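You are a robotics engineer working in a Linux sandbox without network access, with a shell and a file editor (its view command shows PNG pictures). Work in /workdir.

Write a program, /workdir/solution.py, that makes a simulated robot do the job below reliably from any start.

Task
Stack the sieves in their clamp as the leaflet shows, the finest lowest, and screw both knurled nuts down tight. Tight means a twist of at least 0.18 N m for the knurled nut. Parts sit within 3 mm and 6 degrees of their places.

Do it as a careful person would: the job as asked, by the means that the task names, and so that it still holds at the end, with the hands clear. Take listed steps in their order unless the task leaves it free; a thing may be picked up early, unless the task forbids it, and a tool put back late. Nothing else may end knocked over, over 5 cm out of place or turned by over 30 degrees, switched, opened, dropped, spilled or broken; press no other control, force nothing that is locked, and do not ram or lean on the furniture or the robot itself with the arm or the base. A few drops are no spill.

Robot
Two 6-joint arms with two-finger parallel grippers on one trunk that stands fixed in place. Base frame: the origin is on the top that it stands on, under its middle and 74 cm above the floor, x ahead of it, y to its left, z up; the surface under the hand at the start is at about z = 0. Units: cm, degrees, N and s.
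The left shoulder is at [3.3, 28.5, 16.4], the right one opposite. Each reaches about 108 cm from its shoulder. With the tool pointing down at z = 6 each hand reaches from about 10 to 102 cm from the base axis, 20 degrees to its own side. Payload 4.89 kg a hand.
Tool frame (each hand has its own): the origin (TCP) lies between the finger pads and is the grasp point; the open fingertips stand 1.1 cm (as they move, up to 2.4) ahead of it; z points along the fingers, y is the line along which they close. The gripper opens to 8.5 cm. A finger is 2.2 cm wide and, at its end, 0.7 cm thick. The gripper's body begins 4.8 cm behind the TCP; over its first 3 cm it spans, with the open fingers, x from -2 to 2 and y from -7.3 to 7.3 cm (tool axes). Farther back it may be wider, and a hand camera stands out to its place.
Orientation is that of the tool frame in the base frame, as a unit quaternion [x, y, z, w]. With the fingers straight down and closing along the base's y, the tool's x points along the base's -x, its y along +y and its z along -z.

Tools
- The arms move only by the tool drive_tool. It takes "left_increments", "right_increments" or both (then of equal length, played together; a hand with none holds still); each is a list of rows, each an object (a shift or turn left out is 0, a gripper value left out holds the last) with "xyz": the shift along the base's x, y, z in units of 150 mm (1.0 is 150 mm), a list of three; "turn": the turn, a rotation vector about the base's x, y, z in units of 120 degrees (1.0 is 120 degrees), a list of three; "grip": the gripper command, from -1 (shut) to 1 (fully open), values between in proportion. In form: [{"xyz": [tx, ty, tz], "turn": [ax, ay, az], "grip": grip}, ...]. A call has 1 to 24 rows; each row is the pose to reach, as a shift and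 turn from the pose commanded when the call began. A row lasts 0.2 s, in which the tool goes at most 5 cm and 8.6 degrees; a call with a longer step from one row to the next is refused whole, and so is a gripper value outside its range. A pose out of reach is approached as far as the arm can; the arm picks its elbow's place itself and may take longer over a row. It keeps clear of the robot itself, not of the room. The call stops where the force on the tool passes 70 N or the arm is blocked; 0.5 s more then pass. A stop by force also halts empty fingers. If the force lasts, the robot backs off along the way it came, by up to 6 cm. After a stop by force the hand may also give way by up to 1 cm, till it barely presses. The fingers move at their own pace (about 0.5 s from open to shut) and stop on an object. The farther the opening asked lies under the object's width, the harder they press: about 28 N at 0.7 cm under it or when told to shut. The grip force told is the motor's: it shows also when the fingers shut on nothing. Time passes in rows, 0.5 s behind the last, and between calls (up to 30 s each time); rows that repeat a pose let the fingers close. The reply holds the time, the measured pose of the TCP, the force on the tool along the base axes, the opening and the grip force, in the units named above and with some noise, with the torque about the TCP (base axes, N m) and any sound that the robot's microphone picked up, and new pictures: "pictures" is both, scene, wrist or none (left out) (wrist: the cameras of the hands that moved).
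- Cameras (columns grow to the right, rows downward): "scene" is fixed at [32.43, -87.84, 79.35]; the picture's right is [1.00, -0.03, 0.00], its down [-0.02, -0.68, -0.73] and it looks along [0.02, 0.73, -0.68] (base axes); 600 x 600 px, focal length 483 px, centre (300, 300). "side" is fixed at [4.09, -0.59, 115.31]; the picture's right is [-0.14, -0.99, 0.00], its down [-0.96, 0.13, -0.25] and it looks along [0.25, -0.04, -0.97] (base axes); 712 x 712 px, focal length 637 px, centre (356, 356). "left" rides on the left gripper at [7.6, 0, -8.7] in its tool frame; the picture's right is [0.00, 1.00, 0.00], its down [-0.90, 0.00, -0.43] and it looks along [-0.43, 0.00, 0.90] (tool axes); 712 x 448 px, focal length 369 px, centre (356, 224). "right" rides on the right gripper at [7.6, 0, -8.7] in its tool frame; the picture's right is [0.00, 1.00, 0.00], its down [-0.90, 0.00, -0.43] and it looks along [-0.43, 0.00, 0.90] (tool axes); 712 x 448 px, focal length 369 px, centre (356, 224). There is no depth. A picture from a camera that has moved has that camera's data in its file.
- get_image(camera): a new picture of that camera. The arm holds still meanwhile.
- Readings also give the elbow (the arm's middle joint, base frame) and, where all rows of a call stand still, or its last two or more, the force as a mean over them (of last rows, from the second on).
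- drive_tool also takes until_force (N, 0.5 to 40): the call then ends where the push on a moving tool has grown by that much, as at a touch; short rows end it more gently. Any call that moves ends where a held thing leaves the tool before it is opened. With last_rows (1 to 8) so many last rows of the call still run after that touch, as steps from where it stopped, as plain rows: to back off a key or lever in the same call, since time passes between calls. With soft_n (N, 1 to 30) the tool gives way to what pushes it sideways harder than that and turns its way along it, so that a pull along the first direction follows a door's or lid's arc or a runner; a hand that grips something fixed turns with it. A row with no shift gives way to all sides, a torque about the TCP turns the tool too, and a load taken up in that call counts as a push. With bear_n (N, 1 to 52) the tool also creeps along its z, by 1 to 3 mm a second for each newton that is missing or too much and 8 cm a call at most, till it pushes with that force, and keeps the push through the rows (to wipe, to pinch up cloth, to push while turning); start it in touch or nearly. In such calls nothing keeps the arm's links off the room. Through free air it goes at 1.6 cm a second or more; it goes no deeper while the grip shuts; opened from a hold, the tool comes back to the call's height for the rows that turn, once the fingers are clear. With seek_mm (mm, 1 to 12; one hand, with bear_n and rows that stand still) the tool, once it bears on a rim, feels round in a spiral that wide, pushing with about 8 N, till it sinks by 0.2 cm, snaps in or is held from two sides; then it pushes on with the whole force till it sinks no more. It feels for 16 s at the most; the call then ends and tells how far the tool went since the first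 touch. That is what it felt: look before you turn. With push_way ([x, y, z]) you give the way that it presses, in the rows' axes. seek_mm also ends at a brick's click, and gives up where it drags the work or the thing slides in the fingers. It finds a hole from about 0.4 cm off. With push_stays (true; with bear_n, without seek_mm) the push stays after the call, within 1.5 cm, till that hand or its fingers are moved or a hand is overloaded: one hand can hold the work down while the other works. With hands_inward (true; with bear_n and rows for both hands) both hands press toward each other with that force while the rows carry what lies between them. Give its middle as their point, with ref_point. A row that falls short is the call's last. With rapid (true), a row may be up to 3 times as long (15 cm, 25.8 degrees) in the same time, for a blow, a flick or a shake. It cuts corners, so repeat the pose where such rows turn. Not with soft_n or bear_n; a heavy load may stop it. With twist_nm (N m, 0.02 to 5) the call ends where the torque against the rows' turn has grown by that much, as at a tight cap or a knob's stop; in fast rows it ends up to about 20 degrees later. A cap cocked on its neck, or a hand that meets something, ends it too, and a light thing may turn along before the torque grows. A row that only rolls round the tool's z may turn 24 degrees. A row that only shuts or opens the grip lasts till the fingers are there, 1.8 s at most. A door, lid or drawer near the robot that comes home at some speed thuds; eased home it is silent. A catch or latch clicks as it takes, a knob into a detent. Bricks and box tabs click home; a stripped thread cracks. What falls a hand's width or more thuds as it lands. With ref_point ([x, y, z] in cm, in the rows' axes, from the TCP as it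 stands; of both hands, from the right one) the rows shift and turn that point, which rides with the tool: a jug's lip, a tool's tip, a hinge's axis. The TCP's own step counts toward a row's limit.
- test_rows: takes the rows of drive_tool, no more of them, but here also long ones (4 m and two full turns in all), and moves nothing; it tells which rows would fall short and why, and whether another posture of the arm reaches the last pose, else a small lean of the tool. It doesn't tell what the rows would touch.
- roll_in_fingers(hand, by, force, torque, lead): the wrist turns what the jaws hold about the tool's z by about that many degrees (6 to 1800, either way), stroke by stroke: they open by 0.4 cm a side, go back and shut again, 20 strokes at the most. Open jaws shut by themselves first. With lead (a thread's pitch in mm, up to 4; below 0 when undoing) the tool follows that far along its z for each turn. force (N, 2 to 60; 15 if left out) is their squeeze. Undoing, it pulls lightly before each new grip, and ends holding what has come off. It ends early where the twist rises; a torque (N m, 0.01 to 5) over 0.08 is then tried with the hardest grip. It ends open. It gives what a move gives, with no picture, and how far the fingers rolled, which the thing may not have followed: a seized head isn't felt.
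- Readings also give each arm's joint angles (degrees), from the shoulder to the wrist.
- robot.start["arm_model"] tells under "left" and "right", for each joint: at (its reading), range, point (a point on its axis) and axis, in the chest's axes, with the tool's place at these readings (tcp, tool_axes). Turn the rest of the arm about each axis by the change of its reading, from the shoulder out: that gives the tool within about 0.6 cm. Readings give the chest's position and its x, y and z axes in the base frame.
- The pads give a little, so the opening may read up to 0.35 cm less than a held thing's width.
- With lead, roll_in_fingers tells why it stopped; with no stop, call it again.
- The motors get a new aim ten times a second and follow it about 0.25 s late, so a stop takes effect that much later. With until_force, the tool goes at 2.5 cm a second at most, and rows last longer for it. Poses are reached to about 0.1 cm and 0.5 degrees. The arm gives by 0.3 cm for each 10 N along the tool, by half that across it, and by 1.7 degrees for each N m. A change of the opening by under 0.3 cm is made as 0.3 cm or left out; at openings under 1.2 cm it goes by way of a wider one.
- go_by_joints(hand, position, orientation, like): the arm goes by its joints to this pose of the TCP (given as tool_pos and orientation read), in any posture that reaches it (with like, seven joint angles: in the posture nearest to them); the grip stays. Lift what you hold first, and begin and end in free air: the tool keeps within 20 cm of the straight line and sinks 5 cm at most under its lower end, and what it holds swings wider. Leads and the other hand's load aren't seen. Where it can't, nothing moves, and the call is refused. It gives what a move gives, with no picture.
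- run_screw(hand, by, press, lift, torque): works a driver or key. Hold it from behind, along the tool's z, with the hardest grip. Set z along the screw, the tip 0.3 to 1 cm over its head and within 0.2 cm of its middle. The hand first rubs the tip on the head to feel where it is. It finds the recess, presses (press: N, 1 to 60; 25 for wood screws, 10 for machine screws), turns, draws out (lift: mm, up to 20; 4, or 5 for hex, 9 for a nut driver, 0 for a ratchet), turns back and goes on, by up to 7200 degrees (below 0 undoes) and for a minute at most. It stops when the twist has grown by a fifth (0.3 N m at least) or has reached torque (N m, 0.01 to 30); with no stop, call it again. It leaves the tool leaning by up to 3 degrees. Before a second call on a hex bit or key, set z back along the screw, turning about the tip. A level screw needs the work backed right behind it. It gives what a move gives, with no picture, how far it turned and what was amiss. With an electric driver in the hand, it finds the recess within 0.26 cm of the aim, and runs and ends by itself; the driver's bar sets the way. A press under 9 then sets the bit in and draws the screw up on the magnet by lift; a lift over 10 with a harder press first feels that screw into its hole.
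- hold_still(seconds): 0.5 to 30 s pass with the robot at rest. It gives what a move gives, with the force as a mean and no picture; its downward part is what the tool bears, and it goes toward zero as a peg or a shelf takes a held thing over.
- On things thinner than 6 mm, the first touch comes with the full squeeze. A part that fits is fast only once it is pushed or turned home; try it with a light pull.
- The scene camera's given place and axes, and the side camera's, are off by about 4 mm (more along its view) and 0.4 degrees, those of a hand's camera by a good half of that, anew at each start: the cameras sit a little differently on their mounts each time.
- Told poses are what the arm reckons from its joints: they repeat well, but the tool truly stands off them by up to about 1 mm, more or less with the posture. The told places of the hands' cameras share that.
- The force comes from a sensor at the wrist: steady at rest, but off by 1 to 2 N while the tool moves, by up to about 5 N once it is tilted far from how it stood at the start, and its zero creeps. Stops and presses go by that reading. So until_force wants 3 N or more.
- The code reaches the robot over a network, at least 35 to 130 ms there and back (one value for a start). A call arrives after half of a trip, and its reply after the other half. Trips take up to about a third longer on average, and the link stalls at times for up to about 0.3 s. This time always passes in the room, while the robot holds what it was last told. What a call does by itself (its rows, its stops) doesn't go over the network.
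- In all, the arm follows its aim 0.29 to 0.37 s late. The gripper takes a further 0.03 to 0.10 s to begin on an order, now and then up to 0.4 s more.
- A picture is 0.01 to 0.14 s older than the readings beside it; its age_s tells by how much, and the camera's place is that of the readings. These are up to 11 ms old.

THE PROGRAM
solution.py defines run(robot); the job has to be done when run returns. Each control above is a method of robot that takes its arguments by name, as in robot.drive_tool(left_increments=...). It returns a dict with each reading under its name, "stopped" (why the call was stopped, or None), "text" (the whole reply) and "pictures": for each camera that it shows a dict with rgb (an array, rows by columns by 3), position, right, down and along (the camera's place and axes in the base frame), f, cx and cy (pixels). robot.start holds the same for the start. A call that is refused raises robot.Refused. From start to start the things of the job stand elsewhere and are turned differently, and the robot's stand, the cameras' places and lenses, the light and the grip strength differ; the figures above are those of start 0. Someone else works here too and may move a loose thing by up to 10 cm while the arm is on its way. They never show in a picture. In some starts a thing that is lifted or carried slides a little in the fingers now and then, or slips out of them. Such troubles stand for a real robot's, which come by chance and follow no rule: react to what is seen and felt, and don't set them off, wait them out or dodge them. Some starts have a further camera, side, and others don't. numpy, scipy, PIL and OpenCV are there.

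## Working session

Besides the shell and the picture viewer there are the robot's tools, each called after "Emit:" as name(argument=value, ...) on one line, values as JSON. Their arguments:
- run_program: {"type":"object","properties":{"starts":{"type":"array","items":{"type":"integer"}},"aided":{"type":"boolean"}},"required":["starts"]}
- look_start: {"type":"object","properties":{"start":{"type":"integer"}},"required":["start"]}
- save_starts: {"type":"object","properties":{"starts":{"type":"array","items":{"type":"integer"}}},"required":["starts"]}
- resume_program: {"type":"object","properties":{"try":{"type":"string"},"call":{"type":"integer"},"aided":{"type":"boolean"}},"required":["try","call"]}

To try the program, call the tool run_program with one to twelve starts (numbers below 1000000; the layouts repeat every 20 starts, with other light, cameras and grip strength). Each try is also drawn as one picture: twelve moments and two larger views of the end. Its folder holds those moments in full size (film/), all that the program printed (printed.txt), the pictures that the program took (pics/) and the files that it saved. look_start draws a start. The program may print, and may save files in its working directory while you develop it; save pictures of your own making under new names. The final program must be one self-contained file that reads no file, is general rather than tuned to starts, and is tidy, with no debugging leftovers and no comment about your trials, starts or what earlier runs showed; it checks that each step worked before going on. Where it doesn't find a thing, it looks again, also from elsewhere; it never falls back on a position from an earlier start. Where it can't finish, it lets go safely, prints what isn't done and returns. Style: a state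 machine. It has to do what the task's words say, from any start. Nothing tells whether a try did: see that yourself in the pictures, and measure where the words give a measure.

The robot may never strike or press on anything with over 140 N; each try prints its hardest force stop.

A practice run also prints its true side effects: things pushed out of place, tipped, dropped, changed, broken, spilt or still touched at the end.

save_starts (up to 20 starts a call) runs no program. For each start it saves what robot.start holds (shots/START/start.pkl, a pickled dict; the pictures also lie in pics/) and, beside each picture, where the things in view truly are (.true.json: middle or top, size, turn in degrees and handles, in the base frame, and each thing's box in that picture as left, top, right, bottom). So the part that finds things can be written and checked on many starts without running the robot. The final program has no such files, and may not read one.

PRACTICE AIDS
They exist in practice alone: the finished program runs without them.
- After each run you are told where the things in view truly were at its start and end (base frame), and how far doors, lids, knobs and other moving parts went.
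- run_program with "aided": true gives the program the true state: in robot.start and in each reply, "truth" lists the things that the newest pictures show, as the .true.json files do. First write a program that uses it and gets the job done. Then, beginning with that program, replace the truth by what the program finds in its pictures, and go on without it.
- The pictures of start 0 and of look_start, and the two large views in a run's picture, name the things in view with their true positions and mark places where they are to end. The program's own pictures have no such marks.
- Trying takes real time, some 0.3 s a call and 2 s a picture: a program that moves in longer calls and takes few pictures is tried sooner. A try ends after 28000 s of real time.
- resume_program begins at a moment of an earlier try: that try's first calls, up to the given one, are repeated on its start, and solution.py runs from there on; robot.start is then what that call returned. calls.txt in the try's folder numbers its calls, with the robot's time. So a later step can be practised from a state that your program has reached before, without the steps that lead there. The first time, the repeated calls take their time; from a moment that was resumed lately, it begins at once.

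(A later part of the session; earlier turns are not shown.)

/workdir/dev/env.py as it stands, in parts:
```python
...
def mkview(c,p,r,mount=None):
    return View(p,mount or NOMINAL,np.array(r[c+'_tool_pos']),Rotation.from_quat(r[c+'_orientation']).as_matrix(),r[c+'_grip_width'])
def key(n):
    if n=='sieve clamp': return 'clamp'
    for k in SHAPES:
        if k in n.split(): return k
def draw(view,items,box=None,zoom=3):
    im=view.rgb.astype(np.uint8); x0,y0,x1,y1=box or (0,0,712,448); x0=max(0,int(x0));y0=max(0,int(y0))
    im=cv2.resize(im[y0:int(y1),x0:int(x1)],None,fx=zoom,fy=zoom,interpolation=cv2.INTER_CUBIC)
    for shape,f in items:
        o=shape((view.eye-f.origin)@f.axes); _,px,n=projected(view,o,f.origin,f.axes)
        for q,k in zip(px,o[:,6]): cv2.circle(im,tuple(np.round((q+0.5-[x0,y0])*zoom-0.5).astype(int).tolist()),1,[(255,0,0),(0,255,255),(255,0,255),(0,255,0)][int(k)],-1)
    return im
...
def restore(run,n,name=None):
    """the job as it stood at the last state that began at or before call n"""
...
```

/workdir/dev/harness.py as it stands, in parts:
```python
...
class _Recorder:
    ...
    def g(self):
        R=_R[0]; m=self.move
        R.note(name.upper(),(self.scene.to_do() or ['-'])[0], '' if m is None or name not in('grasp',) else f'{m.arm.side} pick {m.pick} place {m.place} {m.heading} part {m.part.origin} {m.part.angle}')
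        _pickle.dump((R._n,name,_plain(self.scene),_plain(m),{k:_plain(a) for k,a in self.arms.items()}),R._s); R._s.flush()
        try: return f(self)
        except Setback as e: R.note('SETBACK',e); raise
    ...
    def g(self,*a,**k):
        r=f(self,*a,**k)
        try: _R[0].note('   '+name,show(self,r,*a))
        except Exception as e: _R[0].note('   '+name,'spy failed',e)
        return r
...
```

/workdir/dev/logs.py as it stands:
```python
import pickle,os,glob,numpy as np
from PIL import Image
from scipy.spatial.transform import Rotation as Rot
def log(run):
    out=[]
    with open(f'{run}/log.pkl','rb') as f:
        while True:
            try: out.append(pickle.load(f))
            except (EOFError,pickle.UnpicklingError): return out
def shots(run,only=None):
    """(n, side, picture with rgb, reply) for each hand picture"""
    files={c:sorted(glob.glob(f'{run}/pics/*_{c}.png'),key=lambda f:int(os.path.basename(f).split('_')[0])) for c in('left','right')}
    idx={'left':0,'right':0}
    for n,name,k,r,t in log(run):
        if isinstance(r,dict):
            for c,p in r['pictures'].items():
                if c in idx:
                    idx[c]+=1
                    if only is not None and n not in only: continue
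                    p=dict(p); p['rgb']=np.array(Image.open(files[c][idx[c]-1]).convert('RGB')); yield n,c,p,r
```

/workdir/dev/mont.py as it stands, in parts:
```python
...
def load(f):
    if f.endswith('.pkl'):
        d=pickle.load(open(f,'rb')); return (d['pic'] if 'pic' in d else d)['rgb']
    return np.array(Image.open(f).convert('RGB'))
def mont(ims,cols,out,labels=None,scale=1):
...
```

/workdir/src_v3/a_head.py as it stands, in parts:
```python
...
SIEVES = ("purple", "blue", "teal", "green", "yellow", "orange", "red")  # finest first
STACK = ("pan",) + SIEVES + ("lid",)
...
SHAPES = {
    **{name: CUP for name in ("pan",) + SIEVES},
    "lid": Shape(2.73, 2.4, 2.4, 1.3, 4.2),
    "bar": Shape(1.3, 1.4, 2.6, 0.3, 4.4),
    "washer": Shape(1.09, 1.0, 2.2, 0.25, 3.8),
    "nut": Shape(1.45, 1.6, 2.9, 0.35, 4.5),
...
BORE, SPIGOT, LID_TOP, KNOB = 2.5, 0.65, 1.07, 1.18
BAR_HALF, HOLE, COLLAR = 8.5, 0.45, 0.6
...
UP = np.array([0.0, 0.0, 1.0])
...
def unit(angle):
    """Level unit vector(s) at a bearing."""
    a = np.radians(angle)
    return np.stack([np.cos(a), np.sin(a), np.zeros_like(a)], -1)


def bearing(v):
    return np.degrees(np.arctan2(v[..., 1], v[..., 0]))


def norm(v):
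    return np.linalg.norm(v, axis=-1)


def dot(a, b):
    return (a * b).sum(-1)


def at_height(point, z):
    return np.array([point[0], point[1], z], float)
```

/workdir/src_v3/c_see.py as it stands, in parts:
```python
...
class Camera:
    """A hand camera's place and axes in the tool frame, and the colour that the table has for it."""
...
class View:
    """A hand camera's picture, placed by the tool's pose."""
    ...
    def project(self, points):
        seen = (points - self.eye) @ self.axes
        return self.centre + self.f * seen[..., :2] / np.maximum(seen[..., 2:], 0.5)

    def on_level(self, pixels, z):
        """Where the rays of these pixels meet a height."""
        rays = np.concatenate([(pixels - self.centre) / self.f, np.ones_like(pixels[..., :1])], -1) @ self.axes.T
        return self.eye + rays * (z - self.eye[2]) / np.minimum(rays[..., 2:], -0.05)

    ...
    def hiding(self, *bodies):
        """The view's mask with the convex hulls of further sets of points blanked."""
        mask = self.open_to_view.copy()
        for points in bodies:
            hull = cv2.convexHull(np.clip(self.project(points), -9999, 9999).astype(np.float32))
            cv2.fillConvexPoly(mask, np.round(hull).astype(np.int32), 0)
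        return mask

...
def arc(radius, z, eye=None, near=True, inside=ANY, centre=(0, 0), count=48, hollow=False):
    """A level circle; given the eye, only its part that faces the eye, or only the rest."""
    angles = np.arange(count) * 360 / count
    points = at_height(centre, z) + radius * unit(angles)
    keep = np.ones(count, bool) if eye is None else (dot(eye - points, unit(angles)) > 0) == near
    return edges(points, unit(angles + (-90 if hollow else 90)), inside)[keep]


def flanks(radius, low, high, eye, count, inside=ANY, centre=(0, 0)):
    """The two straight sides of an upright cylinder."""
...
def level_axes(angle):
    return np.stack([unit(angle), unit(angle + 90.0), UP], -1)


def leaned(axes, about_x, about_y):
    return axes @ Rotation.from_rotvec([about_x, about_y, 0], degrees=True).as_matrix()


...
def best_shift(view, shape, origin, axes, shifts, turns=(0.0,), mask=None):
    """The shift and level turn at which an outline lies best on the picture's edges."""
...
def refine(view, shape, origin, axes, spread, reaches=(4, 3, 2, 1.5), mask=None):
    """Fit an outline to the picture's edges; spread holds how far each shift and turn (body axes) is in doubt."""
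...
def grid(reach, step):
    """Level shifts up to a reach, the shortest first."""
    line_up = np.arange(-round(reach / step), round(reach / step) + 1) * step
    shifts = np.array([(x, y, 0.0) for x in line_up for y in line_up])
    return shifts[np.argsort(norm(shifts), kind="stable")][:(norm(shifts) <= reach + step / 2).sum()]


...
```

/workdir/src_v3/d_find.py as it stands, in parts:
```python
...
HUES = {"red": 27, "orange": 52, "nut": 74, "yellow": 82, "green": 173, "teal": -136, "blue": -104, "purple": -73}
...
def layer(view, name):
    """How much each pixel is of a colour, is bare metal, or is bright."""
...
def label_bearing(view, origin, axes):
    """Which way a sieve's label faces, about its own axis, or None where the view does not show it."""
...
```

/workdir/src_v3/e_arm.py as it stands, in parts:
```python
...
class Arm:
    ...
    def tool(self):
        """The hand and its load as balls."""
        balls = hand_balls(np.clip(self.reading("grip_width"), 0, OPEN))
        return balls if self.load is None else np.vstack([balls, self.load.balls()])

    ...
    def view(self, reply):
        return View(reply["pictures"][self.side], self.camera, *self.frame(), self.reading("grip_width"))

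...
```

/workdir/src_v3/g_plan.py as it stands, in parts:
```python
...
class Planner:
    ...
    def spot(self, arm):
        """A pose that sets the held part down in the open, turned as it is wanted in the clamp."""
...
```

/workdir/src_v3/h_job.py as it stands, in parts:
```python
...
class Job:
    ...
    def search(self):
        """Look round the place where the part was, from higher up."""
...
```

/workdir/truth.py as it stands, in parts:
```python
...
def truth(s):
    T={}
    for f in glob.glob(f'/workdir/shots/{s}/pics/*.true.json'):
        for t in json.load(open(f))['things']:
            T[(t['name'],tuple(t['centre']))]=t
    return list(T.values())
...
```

```bash
cd /workdir/dev; python - <<'E'
from env import *
run='/workdir/runs/023_start136'
ims=[]
for n,c,p,r in shots(run,[332,349,351,488,490,42,44,46]):
    v=mkview(c,p,r); 
    ctr={332:(44.03,-22.36,.8),349:(42.9,-9.16,.8),351:(42.9,-9.16,.8),488:(38.2,21.8,.8),490:(38.2,21.8,.8)}.get(n,(35.54,-35.6,1.3))
    px=v.project(np.array(ctr)); R=60 if n>100 else 120
    ims.append(cv2.resize(cv2.getRectSubPix(p['rgb'],(2*R,2*R),tuple(map(float,px))),(330,330),interpolation=cv2.INTER_CUBIC)); print(n,c)
mont(ims,4,'/workdir/pics/m.png')
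E
```

```text
42 right
44 right
46 right
332 right
349 left
351 left
488 left
490 left
```

View /workdir/pics/m.png

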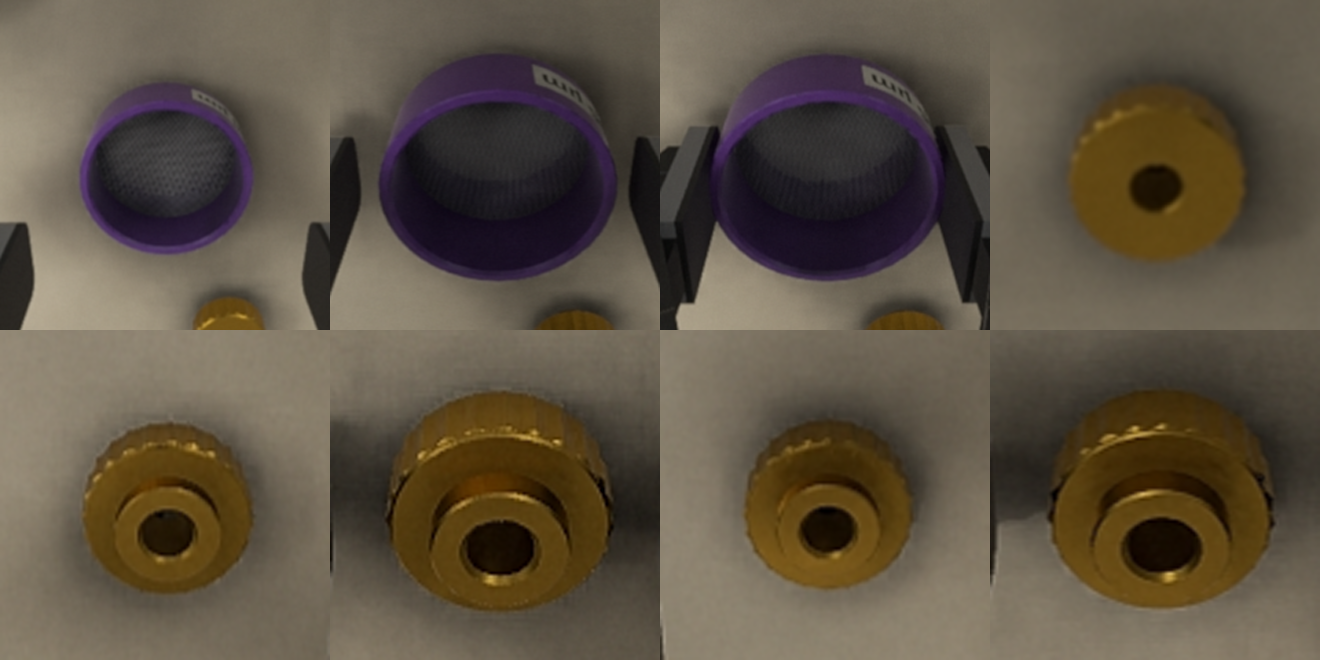

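```bash
cd /workdir/dev; python - <<'E'
from env import *
run='/workdir/runs/023_start136'
job=restore(run,60)
ims=[]
for n,c,p,r in shots(run,[40,42,44,46,49,50,53,55,68,71,73]):
    v=mkview(c,p,r,job.arms[c].camera)
    if n<47: o=np.array([35.54,-35.6,0])
    elif n<54: o=v.tcp+v.tool@np.array([-0.05,0,3.02])
    else: o=np.array([26.32,-9.93,3.95])
    print(n,c,round(bearing(v.tool[:,1])-90,1),label_bearing(v,o,np.eye(3)))
    if n in(46,49,53,55):
        px=v.project(o+1.3*UP); R=120
        ims.append(cv2.resize(cv2.getRectSubPix(p['rgb'],(2*R,2*R),tuple(map(float,px))),(330,330),interpolation=cv2.INTER_CUBIC))
mont(ims,4,'/workdir/pics/m.png')
print([t for t in truth(16) if 'purple' in t['name']])
E
```

```text
40 right 35.2 None
42 right 4.9 140.0
44 right 4.9 139.0
46 right 4.9 140.0
49 right 59.3 198.0
50 right 59.3 198.0
53 right 59.3 199.0
55 right 59.3 198.0
68 left -25.3 199.0
71 left -25.8 199.0
73 left -25.8 199.0
[{'name': 'purple sieve', 'centre': [35.5, -35.5, 1.3], 'size': [5.6, 5.6, 2.6], 'yaw': -129.0, 'tilt': 0, 'foot_top_z': [0.0, 2.6]}]
```

View /workdir/pics/m.png

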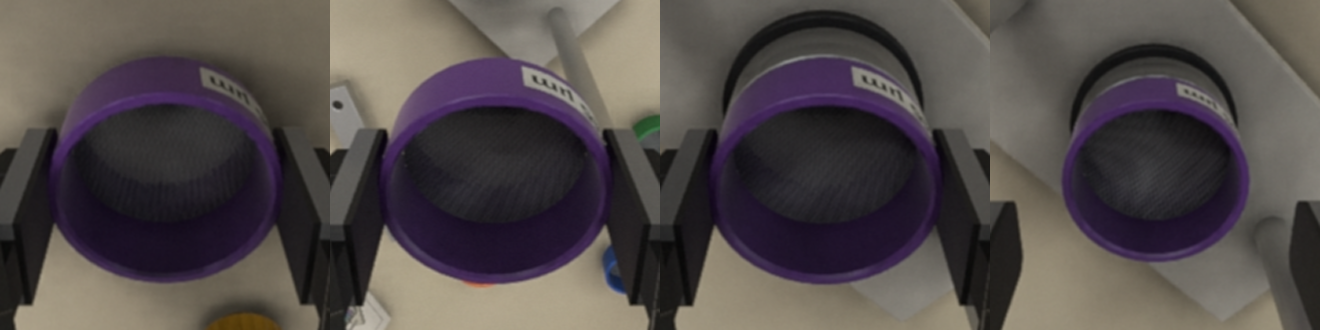

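```bash
cd /workdir/dev; cat > drops.py <<'E'
from env import *
import re
def drop_set():
    """(run, kind, truth, [views]) of the drop experiment"""
    out=[]
    for run in sorted(glob.glob('/workdir/runs/022_start*')+glob.glob('/workdir/runs/drop_*')):
        T=open(run+'/trace.txt').read().split('\n'); items=[]
        for l in T:
            m=re.match(r'\[(\d+) \d+s\] (DROP|SHOT) (\w+)',l)
            if m and m[2]=='DROP': items.append([m[3],[int(m[1])],l])
            elif m: items[-1][1].append(int(m[1]))
        if not items: continue
        S={n:(c,p,r) for n,c,p,r in shots(run,[n for i in items for n in i[1]])}
        job=restore(run,10**6)
        for kind,ns,l in items:
            m=re.search(r'\[\(\[([-\d., ]+)\], (\d+)\)',l)
            if not m: continue
            c=np.array(eval(m[1])); V=[mkview(S[n][0],S[n][1],S[n][2],job.arms[S[n][0]].camera) for n in ns if n in S]
            t=[t for n in ns if n in S for t in S[n][2]['truth'] if key(t['name'])==kind and norm(np.array(t['centre'])-c)<0.5]
            out.append((os.path.basename(run)[9:],kind,t[-1] if t else dict(centre=c,tilt=int(m[2])),V))
    return out
def crop(v,c,half=5.0,size=200):
    px=v.project(np.array(c,float)); R=int(half*v.f/norm(v.eye-c))
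    return cv2.resize(cv2.getRectSubPix(v.rgb.astype(np.uint8),(2*R,2*R),tuple(map(float,px))),(size,size),interpolation=cv2.INTER_CUBIC)
if __name__=='__main__':
    D=drop_set(); pickle.dump([(a,b,c,[(dict(rgb=v.rgb.astype(np.uint8),f=v.f,cx=v.centre[0]+.5,cy=v.centre[1]+.5),vars(v.camera),v.tcp,v.tool,v.opening) for v in V]) for a,b,c,V in D],open('/tmp/drops.pkl','wb'))
    ims=[];lab=[]
    for r,k,t,V in D:
        if t['tilt']>4 or len(V)>1:
            print(r,k,t['centre'],t['tilt'],t.get('yaw'),t.get('foot_top_z'),len(V))
            ims.append(crop(V[-1],t['centre'],4.5 if k in STACK else 2.5,230)); lab.append(f"{r} {k} {t['tilt']}")
    print(len(D)); mont(ims,6,'/workdir/pics/m.png',lab)
E
python drops.py
```

```text
21 nut [39.9, -14.7, 0.8] 180 -125.0 [0.0, 1.6] 3
26 orange [34.8, -2.2, 2.3] 30 -114.0 [-0.7, 5.2] 1
26 green [26.6, 9.9, 1.3] 180 84.0 [0.0, 2.6] 3
32 teal [31.6, 22.5, 2.7] 52 55.0 [-0.5, 5.8] 3
42 pan [36.7, -7.1, 2.0] 20 -64.0 [-0.5, 4.5] 1
42 yellow [44.8, -16.2, 2.2] 25 -63.0 [-0.6, 4.9] 3
42 washer [24.0, 12.7, 0.5] 180 179.0 [0.0, 1.0] 3
42 orange [34.0, 11.7, 2.6] 45 -134.0 [-0.8, 5.9] 3
42 nut [43.3, -8.3, 1.1] 24 52.0 [-0.2, 2.4] 3
42 washer [43.8, 3.6, 1.0] 90 60.0 [-0.4, 2.5] 3
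47 washer [34.3, -29.1, 0.5] 180 101.0 [0.0, 1.0] 3
47 washer [34.3, -29.1, 0.5] 180 101.0 [0.0, 1.0] 3
63 washer [44.7, 23.9, 0.5] 180 96.0 [0.0, 1.0] 3
63 nut [32.5, -35.8, 1.4] 90 -102.0 [-0.6, 3.5] 3
9 nut [48.2, 9.0, 0.8] 180 -15.0 [0.0, 1.6] 3
9 nut [36.7, 13.1, 0.8] 180 -145.0 [0.0, 1.6] 3
9 bar [36.2, 2.3, 0.7] 180 -34.0 [0.0, 1.4] 1
9 washer [35.9, -0.9, 0.5] 180 42.0 [0.0, 1.0] 3
9 teal [33.2, 11.7, 1.8] 14 -133.0 [-0.3, 4.0] 3
9 purple [50.5, -27.3, 1.3] 180 97.0 [0.0, 2.6] 3
9 orange [48.2, 17.8, 3.7] 25 -115.0 [0.9, 6.5] 3
49
```

View /workdir/pics/m.png

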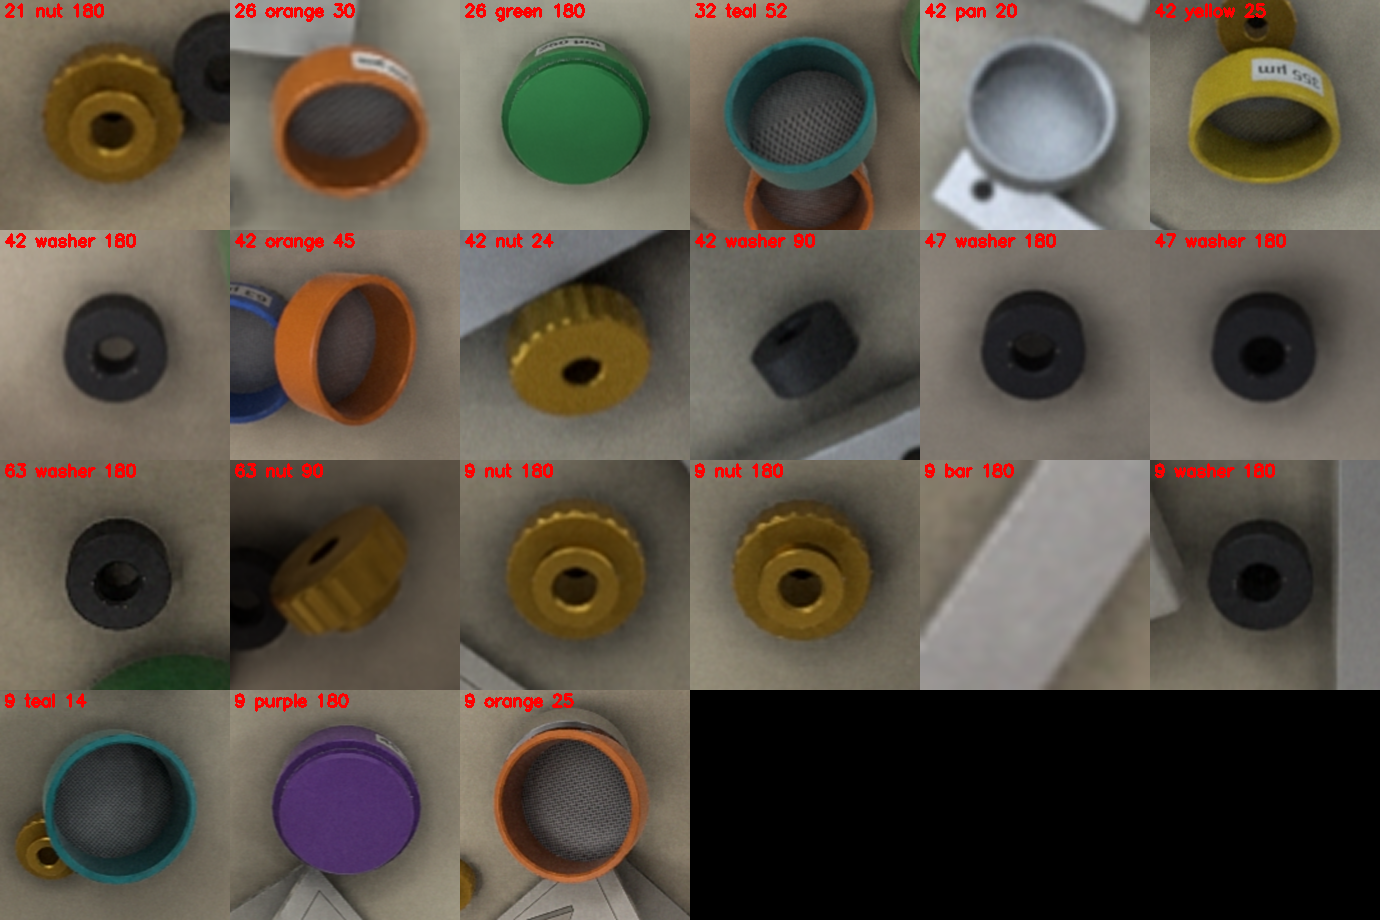

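```bash
cd /workdir/dev; cat > t_any.py <<'E'
from env import *
from drops import crop
def load_drops(f='/tmp/drops.pkl'):
    return [(a,b,c,[View(p,Camera(**cam),tcp,tool,op) for p,cam,tcp,tool,op in V]) for a,b,c,V in pickle.load(open(f,'rb'))]
CUPW=((2.45,0,SPIGOT),(2.79,SPIGOT,2.6),(BORE,2.6,0.71))
WALLS={**{k:CUPW for k in STACK},'lid':((2.45,0,SPIGOT),(2.79,SPIGOT,LID_TOP),(KNOB,LID_TOP,2.4)),'washer':((1.09,0,1.0),(HOLE,1.0,0)),'nut':((0.9,0,COLLAR),(1.45,COLLAR,1.6),(HOLE,1.6,0))}
def turned_outline(walls,eye):
    rows=np.vstack([arc(r,z,count=int(6+14*r)) for r,*ends in walls for z in ends]+[flanks(r,lo,hi,eye,int(2+3*(hi-lo))) for r,lo,hi in walls if lo<hi])
    rays=eye-rows[:,:3]
    sight=rows[:,None,:3]+np.arange(0.1,6,0.14)[:,None]*(rays/norm(rays)[:,None])[:,None]
    r,z=norm(sight[...,:2]),sight[...,2]
    solid=sum((r<radius-0.02*np.sign(hi-lo))*(np.sign(z-lo)-np.sign(z-hi)) for radius,lo,hi in walls)
    return rows[(solid<=0).all(1)]
def lowest(kind,up): return min(z*up[2]-r*norm(up[:2]) for r,*ends in WALLS[kind] for z in ends)
def resting(kind,spot,up): return at_height(spot-up*SHAPES[kind].height/2,spot[2]-lowest(kind,up))
def starts():
    return [leaned(level_axes(a),0,l) for l,n in ((0,1),(25,6),(55,8),(90,10),(125,6),(155,5),(180,1)) for a in np.arange(n)*360./n]
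if __name__=='__main__':
  ims=[];lab=[]
  for r,k,t,V in load_drops():
    if k=='bar' or len(V)<2: continue
    c=np.array(t['centre'])
    for v in V[1:]:
        t0=time.time(); o=partial(turned_outline,WALLS[k]); px=v.f/norm(v.eye-c); R=SHAPES[k].radius
        seed=v.on_level(v.project(c+np.random.normal(0,0.1*R,3)),1.3 if k in STACK else 0.7)
        F=[]
        for ax in starts():
            ctr=v.on_level(v.project(seed),resting(k,np.zeros(3),ax[:,2])[2]+ax[2,2]*SHAPES[k].height/2)
            org,ax=best_shift(v,o,resting(k,at_height(ctr,0),ax[:,2]),ax,grid(0.35*R,0.07*R))
            F.append(refine(v,o,org,ax,(0.15*R,)*3+(6,6,0),px*R*np.array([0.16,0.11,0.07,0.04,0.03])))
        F.sort(key=lambda f:-f.found); f=F[0]; up=f.axes[:,2]
        alt=next((g for g in F if dot(g.axes[:,2],up)<0.9),f)
        print(r,k,t['tilt'],'| lean %.0f f%.2f low %.2f'%(f.lean,f.found,f.origin[2]+lowest(k,up)),f.origin+up*SHAPES[k].height/2-c,'| alt %.0f f%.2f low %.2f'%(alt.lean,alt.found,alt.origin[2]+lowest(k,alt.axes[:,2])),'%.1fs'%(time.time()-t0))
        p=v.project(c); h=1.5*R*px; ims.append(cv2.resize(draw(v,[(o,f)],(p[0]-h,p[1]-h,p[0]+h,p[1]+h),110/h),(220,220))); lab.append(f'{k} {t["tilt"]}/{f.lean:.0f}')
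  mont(ims,6,'/workdir/pics/m.png',lab)
E
OMP_NUM_THREADS=1 python t_any.py
```

```text
21 nut 180 | lean 177 f0.70 low -0.07 [ 0.08  0.01 -0.  ] | alt 1 f0.69 low -0.02 0.5s
21 nut 180 | lean 178 f0.79 low 0.00 [ 0.04 -0.05  0.04] | alt 22 f0.64 low 0.05 0.5s
26 green 180 | lean 179 f0.79 low -0.03 [-0.    0.05  0.03] | alt 28 f0.56 low 0.15 0.7s
26 green 180 | lean 178 f0.75 low -0.20 [ 0.06  0.01 -0.08] | alt 130 f0.52 low -0.07 0.8s
32 teal 52 | lean 52 f0.86 low -0.08 [ 0.13  0.02 -0.05] | alt 124 f0.64 low -0.03 0.7s
32 teal 52 | lean 52 f0.89 low -0.02 [0.07 0.03 0.01] | alt 127 f0.83 low 0.13 0.7s
42 yellow 25 | lean 25 f0.81 low 0.00 [0.06 0.01 0.02] | alt 151 f0.68 low -0.03 0.7s
42 yellow 25 | lean 25 f0.72 low 0.01 [ 0.03 -0.02  0.03] | alt 151 f0.55 low 0.07 0.8s
42 washer 180 | lean 178 f0.88 low -0.03 [ 0.04  0.03 -0.  ] | alt 1 f0.86 low -0.02 0.3s
42 washer 180 | lean 1 f0.90 low -0.02 [ 0.04  0.04 -0.  ] | alt 178 f0.88 low -0.03 0.4s
42 orange 45 | lean 45 f0.75 low -0.16 [ 0.13  0.02 -0.1 ] | alt 130 f0.58 low -0.12 0.8s
42 orange 45 | lean 45 f0.77 low -0.11 [ 0.08  0.01 -0.05] | alt 130 f0.66 low -0.11 0.7s
42 nut 24 | lean 26 f0.62 low -0.02 [ 0.08  0.09 -0.  ] | alt 26 f0.61 low -0.04 0.5s
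42 nut 24 | lean 22 f0.57 low 0.06 [-0.03  0.16  0.04] | alt 87 f0.56 low 0.01 0.4s
42 washer 90 | lean 54 f0.50 low 0.00 [-0.37  0.02  0.18] | alt 25 f0.49 low 0.00 0.3s
42 washer 90 | lean 89 f0.64 low 0.01 [ 0.04 -0.03  0.1 ] | alt 56 f0.57 low -0.01 0.3s
47 washer 180 | lean 24 f0.86 low 0.01 [-0.05 -0.05  0.41] | alt 179 f0.78 low -0.02 0.3s
47 washer 180 | lean 3 f0.92 low -0.05 [ 0.01 -0.02 -0.  ] | alt 178 f0.83 low -0.04 0.3s
47 washer 180 | lean 1 f0.90 low -0.01 [-0.01 -0.03  0.  ] | alt 179 f0.88 low -0.02 0.3s
47 washer 180 | lean 2 f0.92 low -0.04 [ 0.01 -0.05 -0.01] | alt 180 f0.90 low -0.02 0.3s
63 washer 180 | lean 179 f0.85 low 0.00 [0.08 0.05 0.01] | alt 1 f0.83 low -0.01 0.3s
63 washer 180 | lean 178 f0.90 low -0.00 [0.04 0.05 0.03] | alt 1 f0.84 low -0.01 0.3s
63 nut 90 | lean 54 f0.50 low 0.01 [-0.45 -0.3  -0.1 ] | alt 91 f0.50 low -0.04 0.4s
63 nut 90 | lean 25 f0.53 low -0.02 [-0.21  0.03 -0.32] | alt 56 f0.47 low -0.05 0.4s
9 nut 180 | lean 179 f0.84 low -0.02 [-0.01 -0.06  0.  ] | alt 24 f0.64 low -0.04 0.4s
9 nut 180 | lean 178 f0.85 low -0.08 [-0.02  0.   -0.03] | alt 25 f0.68 low -0.04 0.4s
9 nut 180 | lean 178 f0.85 low -0.04 [-0.02 -0.04  0.  ] | alt 26 f0.65 low -0.06 0.4s
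9 nut 180 | lean 178 f0.78 low -0.07 [-0.04 -0.06 -0.01] | alt 2 f0.61 low -0.06 0.4s
9 washer 180 | lean 1 f0.93 low -0.03 [-0.06 -0.08  0.  ] | alt 179 f0.90 low -0.02 0.3s
9 washer 180 | lean 2 f0.98 low -0.03 [-0.05 -0.07  0.  ] | alt 178 f0.98 low -0.05 0.3s
9 teal 14 | lean 169 f0.75 low -0.19 [-0.12 -0.36 -0.17] | alt 22 f0.60 low -0.29 0.7s
9 teal 14 | lean 15 f0.81 low -0.08 [-0.06 -0.04  0.01] | alt 159 f0.61 low 0.15 0.7s
9 purple 180 | lean 179 f0.70 low -0.06 [-0.03 -0.07 -0.04] | alt 1 f0.52 low -0.70 0.6s
9 purple 180 | lean 179 f0.75 low -0.14 [-0.05  0.02 -0.07] | alt 131 f0.55 low -0.13 0.7s
9 orange 25 | lean 158 f0.60 low 1.21 [-0.06 -0.04 -0.24] | alt 56 f0.52 low 0.15 0.7s
9 orange 25 | lean 167 f0.66 low 0.00 [ 0.   -0.57 -1.79] | alt 156 f0.56 low -0.14 0.7s
```

View /workdir/pics/m.png

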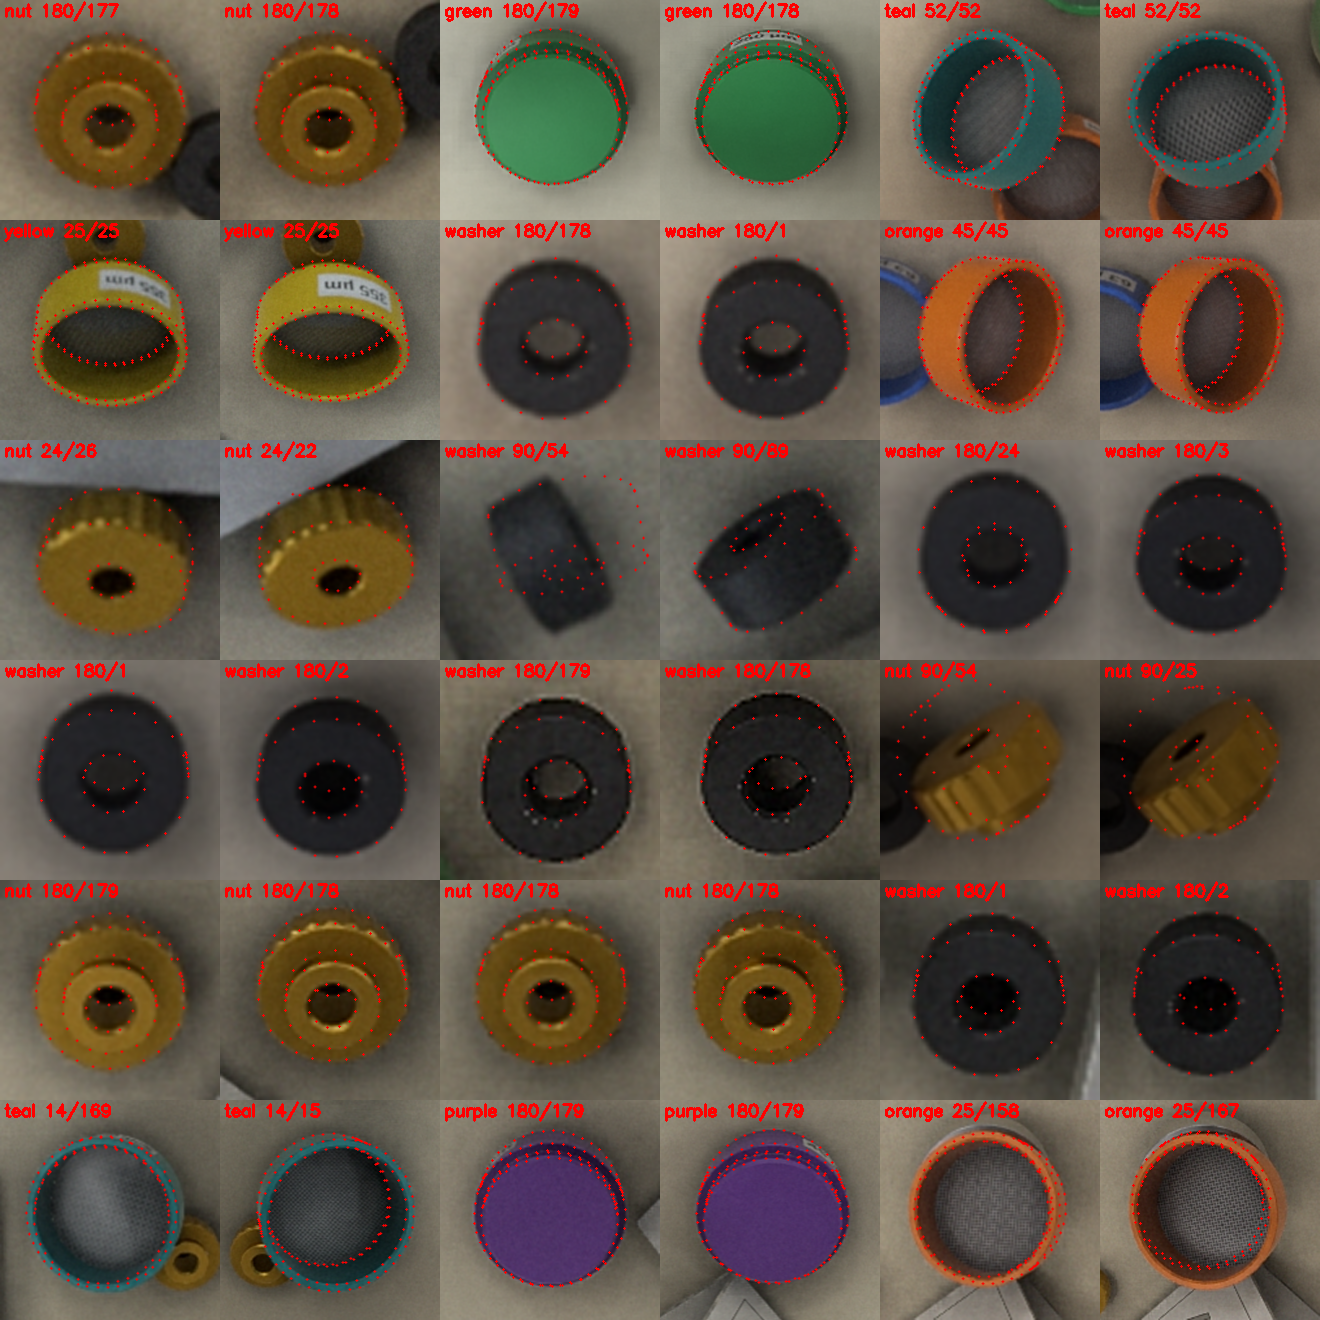

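```bash
cd /workdir/dev; cat > t_any2.py <<'E'
from t_any import *
def stuff(view,kind):
    if kind=='washer': return np.clip((-0.45-layer(view,'light'))/0.3,0,1)
    return layer(view,kind if kind in HUES else 'grey')
if __name__=='__main__':
  ims=[];lab=[]
  for r,k,t,V in load_drops():
    if k=='bar' or (len(V)<2 and k not in('pan','lid')): continue
    c=np.array(t['centre']); v=V[-1]
    a=crop(v,c,1.7*SHAPES[k].radius,130); 
    class W: pass
    w=W(); w.project=v.project; w.f=v.f; w.eye=v.eye; w.rgb=np.dstack([stuff(v,k)*255]*3)
    ims.append(np.hstack([a,crop(w,c,1.7*SHAPES[k].radius,130)])); lab.append(k)
  mont(ims,5,'/workdir/pics/m.png',lab)
E
OMP_NUM_THREADS=1 python t_any2.py
```

```text
(no output)
```

View /workdir/pics/m.png

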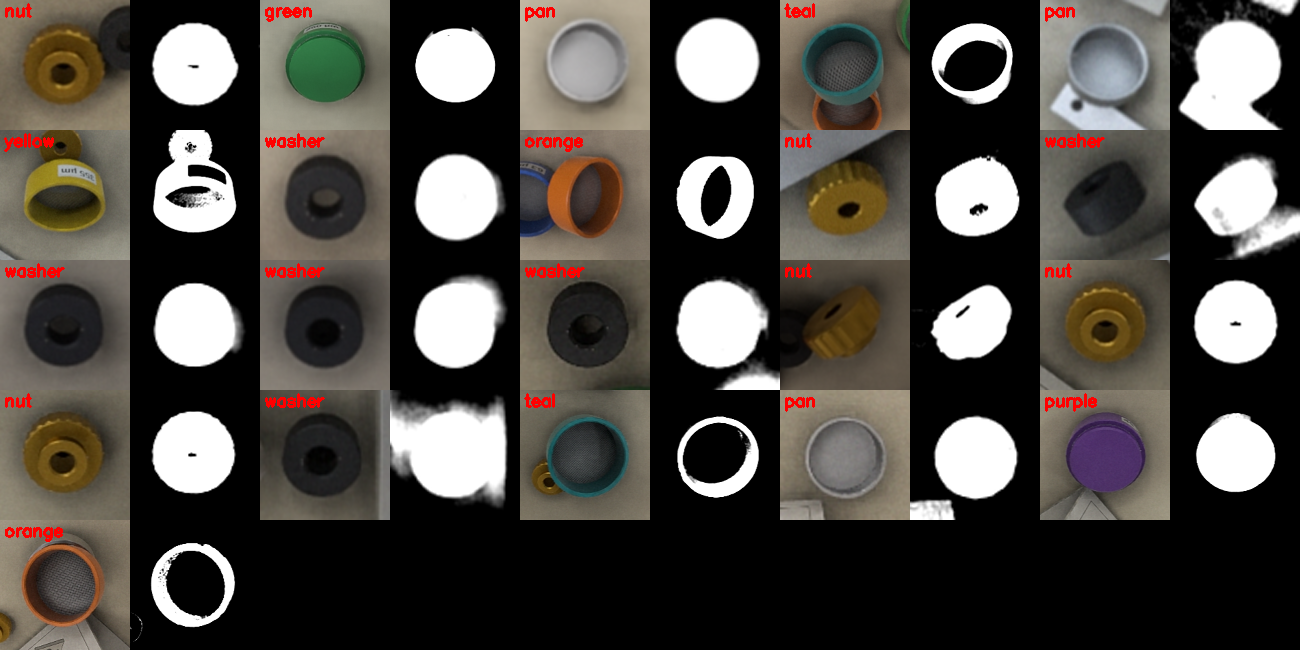

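```bash
cd /workdir/dev; cat > t_any2.py <<'E'
from t_any import *
def stuff(view,kind):
    if kind=='washer': return np.clip((-0.45-layer(view,'light'))/0.3,0,1)*layer(view,'grey')
    return layer(view,kind if kind in HUES else 'grey')
def cover(view,kind,fit):
    def hull(r,*hs): return fit.origin+np.vstack([r*unit(np.arange(0.,360,15))+z*UP for z in hs])@fit.axes.T
    shown=view.open_to_view-view.hiding(*(hull(*w) for w in WALLS[kind]))
    if kind in SIEVES and dot(view.eye-fit.origin,fit.axes[:,2])>2.6:
        shown*=np.maximum(view.hiding(hull(BORE,0.71)),view.hiding(hull(BORE,2.6)))
    return shown
def iou(view,kind,fit,mask):
    m=cover(view,kind,fit); near=view.open_to_view-view.hiding(fit.origin+fit.axes[:,2]*SHAPES[kind].height/2+1.5*SHAPES[kind].radius*np.vstack([unit(np.arange(0.,360,15)),UP]))
    return (m*mask).sum()/(np.maximum(m,mask*near).sum()+1)
def hyps(v,k,seed):
    o=partial(turned_outline,WALLS[k]); px=v.f/norm(v.eye-seed); R=SHAPES[k].radius; F=[]
    for ax in starts():
      for lift in (0,1.8):
        if lift and 30<np.degrees(np.arccos(ax[2,2]))<170: continue
        ctr=v.on_level(v.project(seed),lift+resting(k,np.zeros(3),ax[:,2])[2]+ax[2,2]*SHAPES[k].height/2)
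        org,ax=best_shift(v,o,resting(k,at_height(ctr,lift),ax[:,2]),ax,grid(0.28*R,0.07*R))
        f=refine(v,o,org,ax,(0.15*R,)*3+(10,10,0),px*R*np.array([0.14,0.1,0.07,0.05]))
        F.append(refine(v,o,f.origin,f.axes,(0.15*R,)*3+(10,10,0),(3,2,1.5)))
    return F
if __name__=='__main__':
  np.random.seed(1)
  for r,k,t,V in load_drops():
    if k=='bar' or len(V)<3: continue
    c=np.array(t['centre']); o=partial(turned_outline,WALLS[k]); M=[stuff(v,k).astype(np.float32) for v in V[1:]]; out=[]; J=[]; t0=time.time()
    for i,v in enumerate(V[1:]):
        R=SHAPES[k].radius; seed=v.on_level(v.project(c+np.random.normal(0,0.1*R,3)),1.3 if k in STACK else 0.7)
        F=hyps(v,k,seed); S=[(f.found+iou(v,k,f,M[i]),f) for f in F]; S.sort(key=lambda s:-s[0]); s,f=S[0]; up=f.axes[:,2]
        dif=lambda g,up:(abs if k=='washer' else float)(dot(g.axes[:,2],up))<0.95
        alt=next((g for g in S if dif(g[1],up)),S[0])
        out.append('%3.0f s%.2f e%.1f (%3.0f %.2f)'%(f.lean,s,norm(f.origin+up*SHAPES[k].height/2-c),alt[1].lean,alt[0]))
        w=V[2-i]
        for s,f in S[:12]:
            g=refine(w,o,f.origin,f.axes,(0.05,)*3+(1,1,0),(3,2,1.5)); J.append((s+g.found+iou(w,k,g,M[1-i]),g))
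    J.sort(key=lambda s:-s[0]); s,f=J[0]; up=f.axes[:,2]; alt=next((g for g in J if dif(g[1],up)),J[0])
    print(f"{r:3}{k:7}{t['tilt']:4}",'|',' | '.join(out),'|| %3.0f s%.2f e%.1f (%3.0f %.2f)'%(f.lean,s/2,norm(f.origin+up*SHAPES[k].height/2-c),alt[1].lean,alt[0]/2),'%.1fs'%(time.time()-t0))
E
OMP_NUM_THREADS=1 python t_any2.py
```

```text
21 nut     180 | 177 s1.69 e0.2 ( 20 1.63) | 178 s1.74 e0.1 (157 1.54) || 178 s1.69 e0.1 ( 27 1.57) 1.6s
26 green   180 | 178 s1.70 e0.0 (160 1.43) | 179 s1.61 e0.0 (161 1.42) || 179 s1.67 e0.0 (160 1.30) 2.6s
32 teal     52 |  52 s1.75 e0.1 (124 1.25) | 127 s1.29 e0.6 ( 55 1.20) ||  52 s1.74 e0.1 (127 1.29) 2.5s
42 yellow   25 |  25 s1.40 e0.1 (150 1.28) |  25 s1.35 e0.0 (151 1.24) ||  25 s1.37 e0.1 (150 1.24) 2.4s
42 washer  180 | 177 s1.52 e0.1 (130 1.24) | 176 s1.62 e0.1 (157 1.26) || 176 s1.59 e0.1 (157 1.23) 1.2s
42 orange   45 |  45 s1.67 e0.2 (131 1.32) |  45 s1.67 e0.1 (131 1.38) ||  45 s1.66 e0.2 (130 1.35) 2.4s
42 nut      24 |  24 s1.69 e0.1 ( 25 1.49) |  21 s1.70 e0.2 ( 33 1.54) ||  21 s1.65 e0.2 ( 33 1.48) 1.5s
42 washer   90 |  88 s1.33 e0.1 ( 19 1.09) |  91 s1.65 e0.1 (157 1.29) ||  89 s1.46 e0.1 ( 55 1.09) 1.1s
47 washer  180 |   5 s1.63 e0.0 (136 1.34) |   4 s1.66 e0.0 (153 1.48) ||   5 s1.64 e0.0 (153 1.27) 1.1s
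47 washer  180 |   4 s1.64 e0.0 (126 1.28) | 179 s1.63 e0.1 ( 28 1.38) ||   4 s1.63 e0.0 ( 28 1.19) 1.1s
63 washer  180 |   3 s1.51 e0.1 (159 1.46) | 177 s1.59 e0.1 ( 28 1.42) ||   2 s1.52 e0.1 (159 1.27) 1.1s
63 nut      90 |  93 s1.41 e0.1 (121 1.31) | 125 s1.37 e0.3 ( 92 1.37) ||  92 s1.41 e0.1 (125 1.37) 1.4s
9  nut     180 | 178 s1.79 e0.1 ( 23 1.63) |   5 s1.75 e0.4 (178 1.74) || 178 s1.76 e0.1 (  5 1.62) 1.4s
9  nut     180 | 177 s1.82 e0.1 ( 20 1.63) | 177 s1.73 e0.1 ( 21 1.66) || 177 s1.77 e0.1 (  1 1.57) 1.5s
9  washer  180 |   3 s1.67 e0.1 ( 54 1.42) |   3 s1.73 e0.1 ( 53 1.45) ||   3 s1.70 e0.1 ( 54 1.37) 1.1s
9  teal     14 |   8 s1.30 e0.9 ( 25 1.15) |  15 s1.63 e0.1 ( 27 1.16) ||  15 s1.63 e0.1 (165 1.13) 2.2s
9  purple  180 | 179 s1.62 e0.1 (161 1.46) | 179 s1.69 e0.1 (161 1.35) || 179 s1.66 e0.1 (161 1.35) 2.4s
9  orange   25 |  24 s1.65 e0.1 ( 26 1.22) |  24 s1.66 e0.1 ( 22 1.25) ||  24 s1.66 e0.1 ( 21 1.16) 2.5s
```

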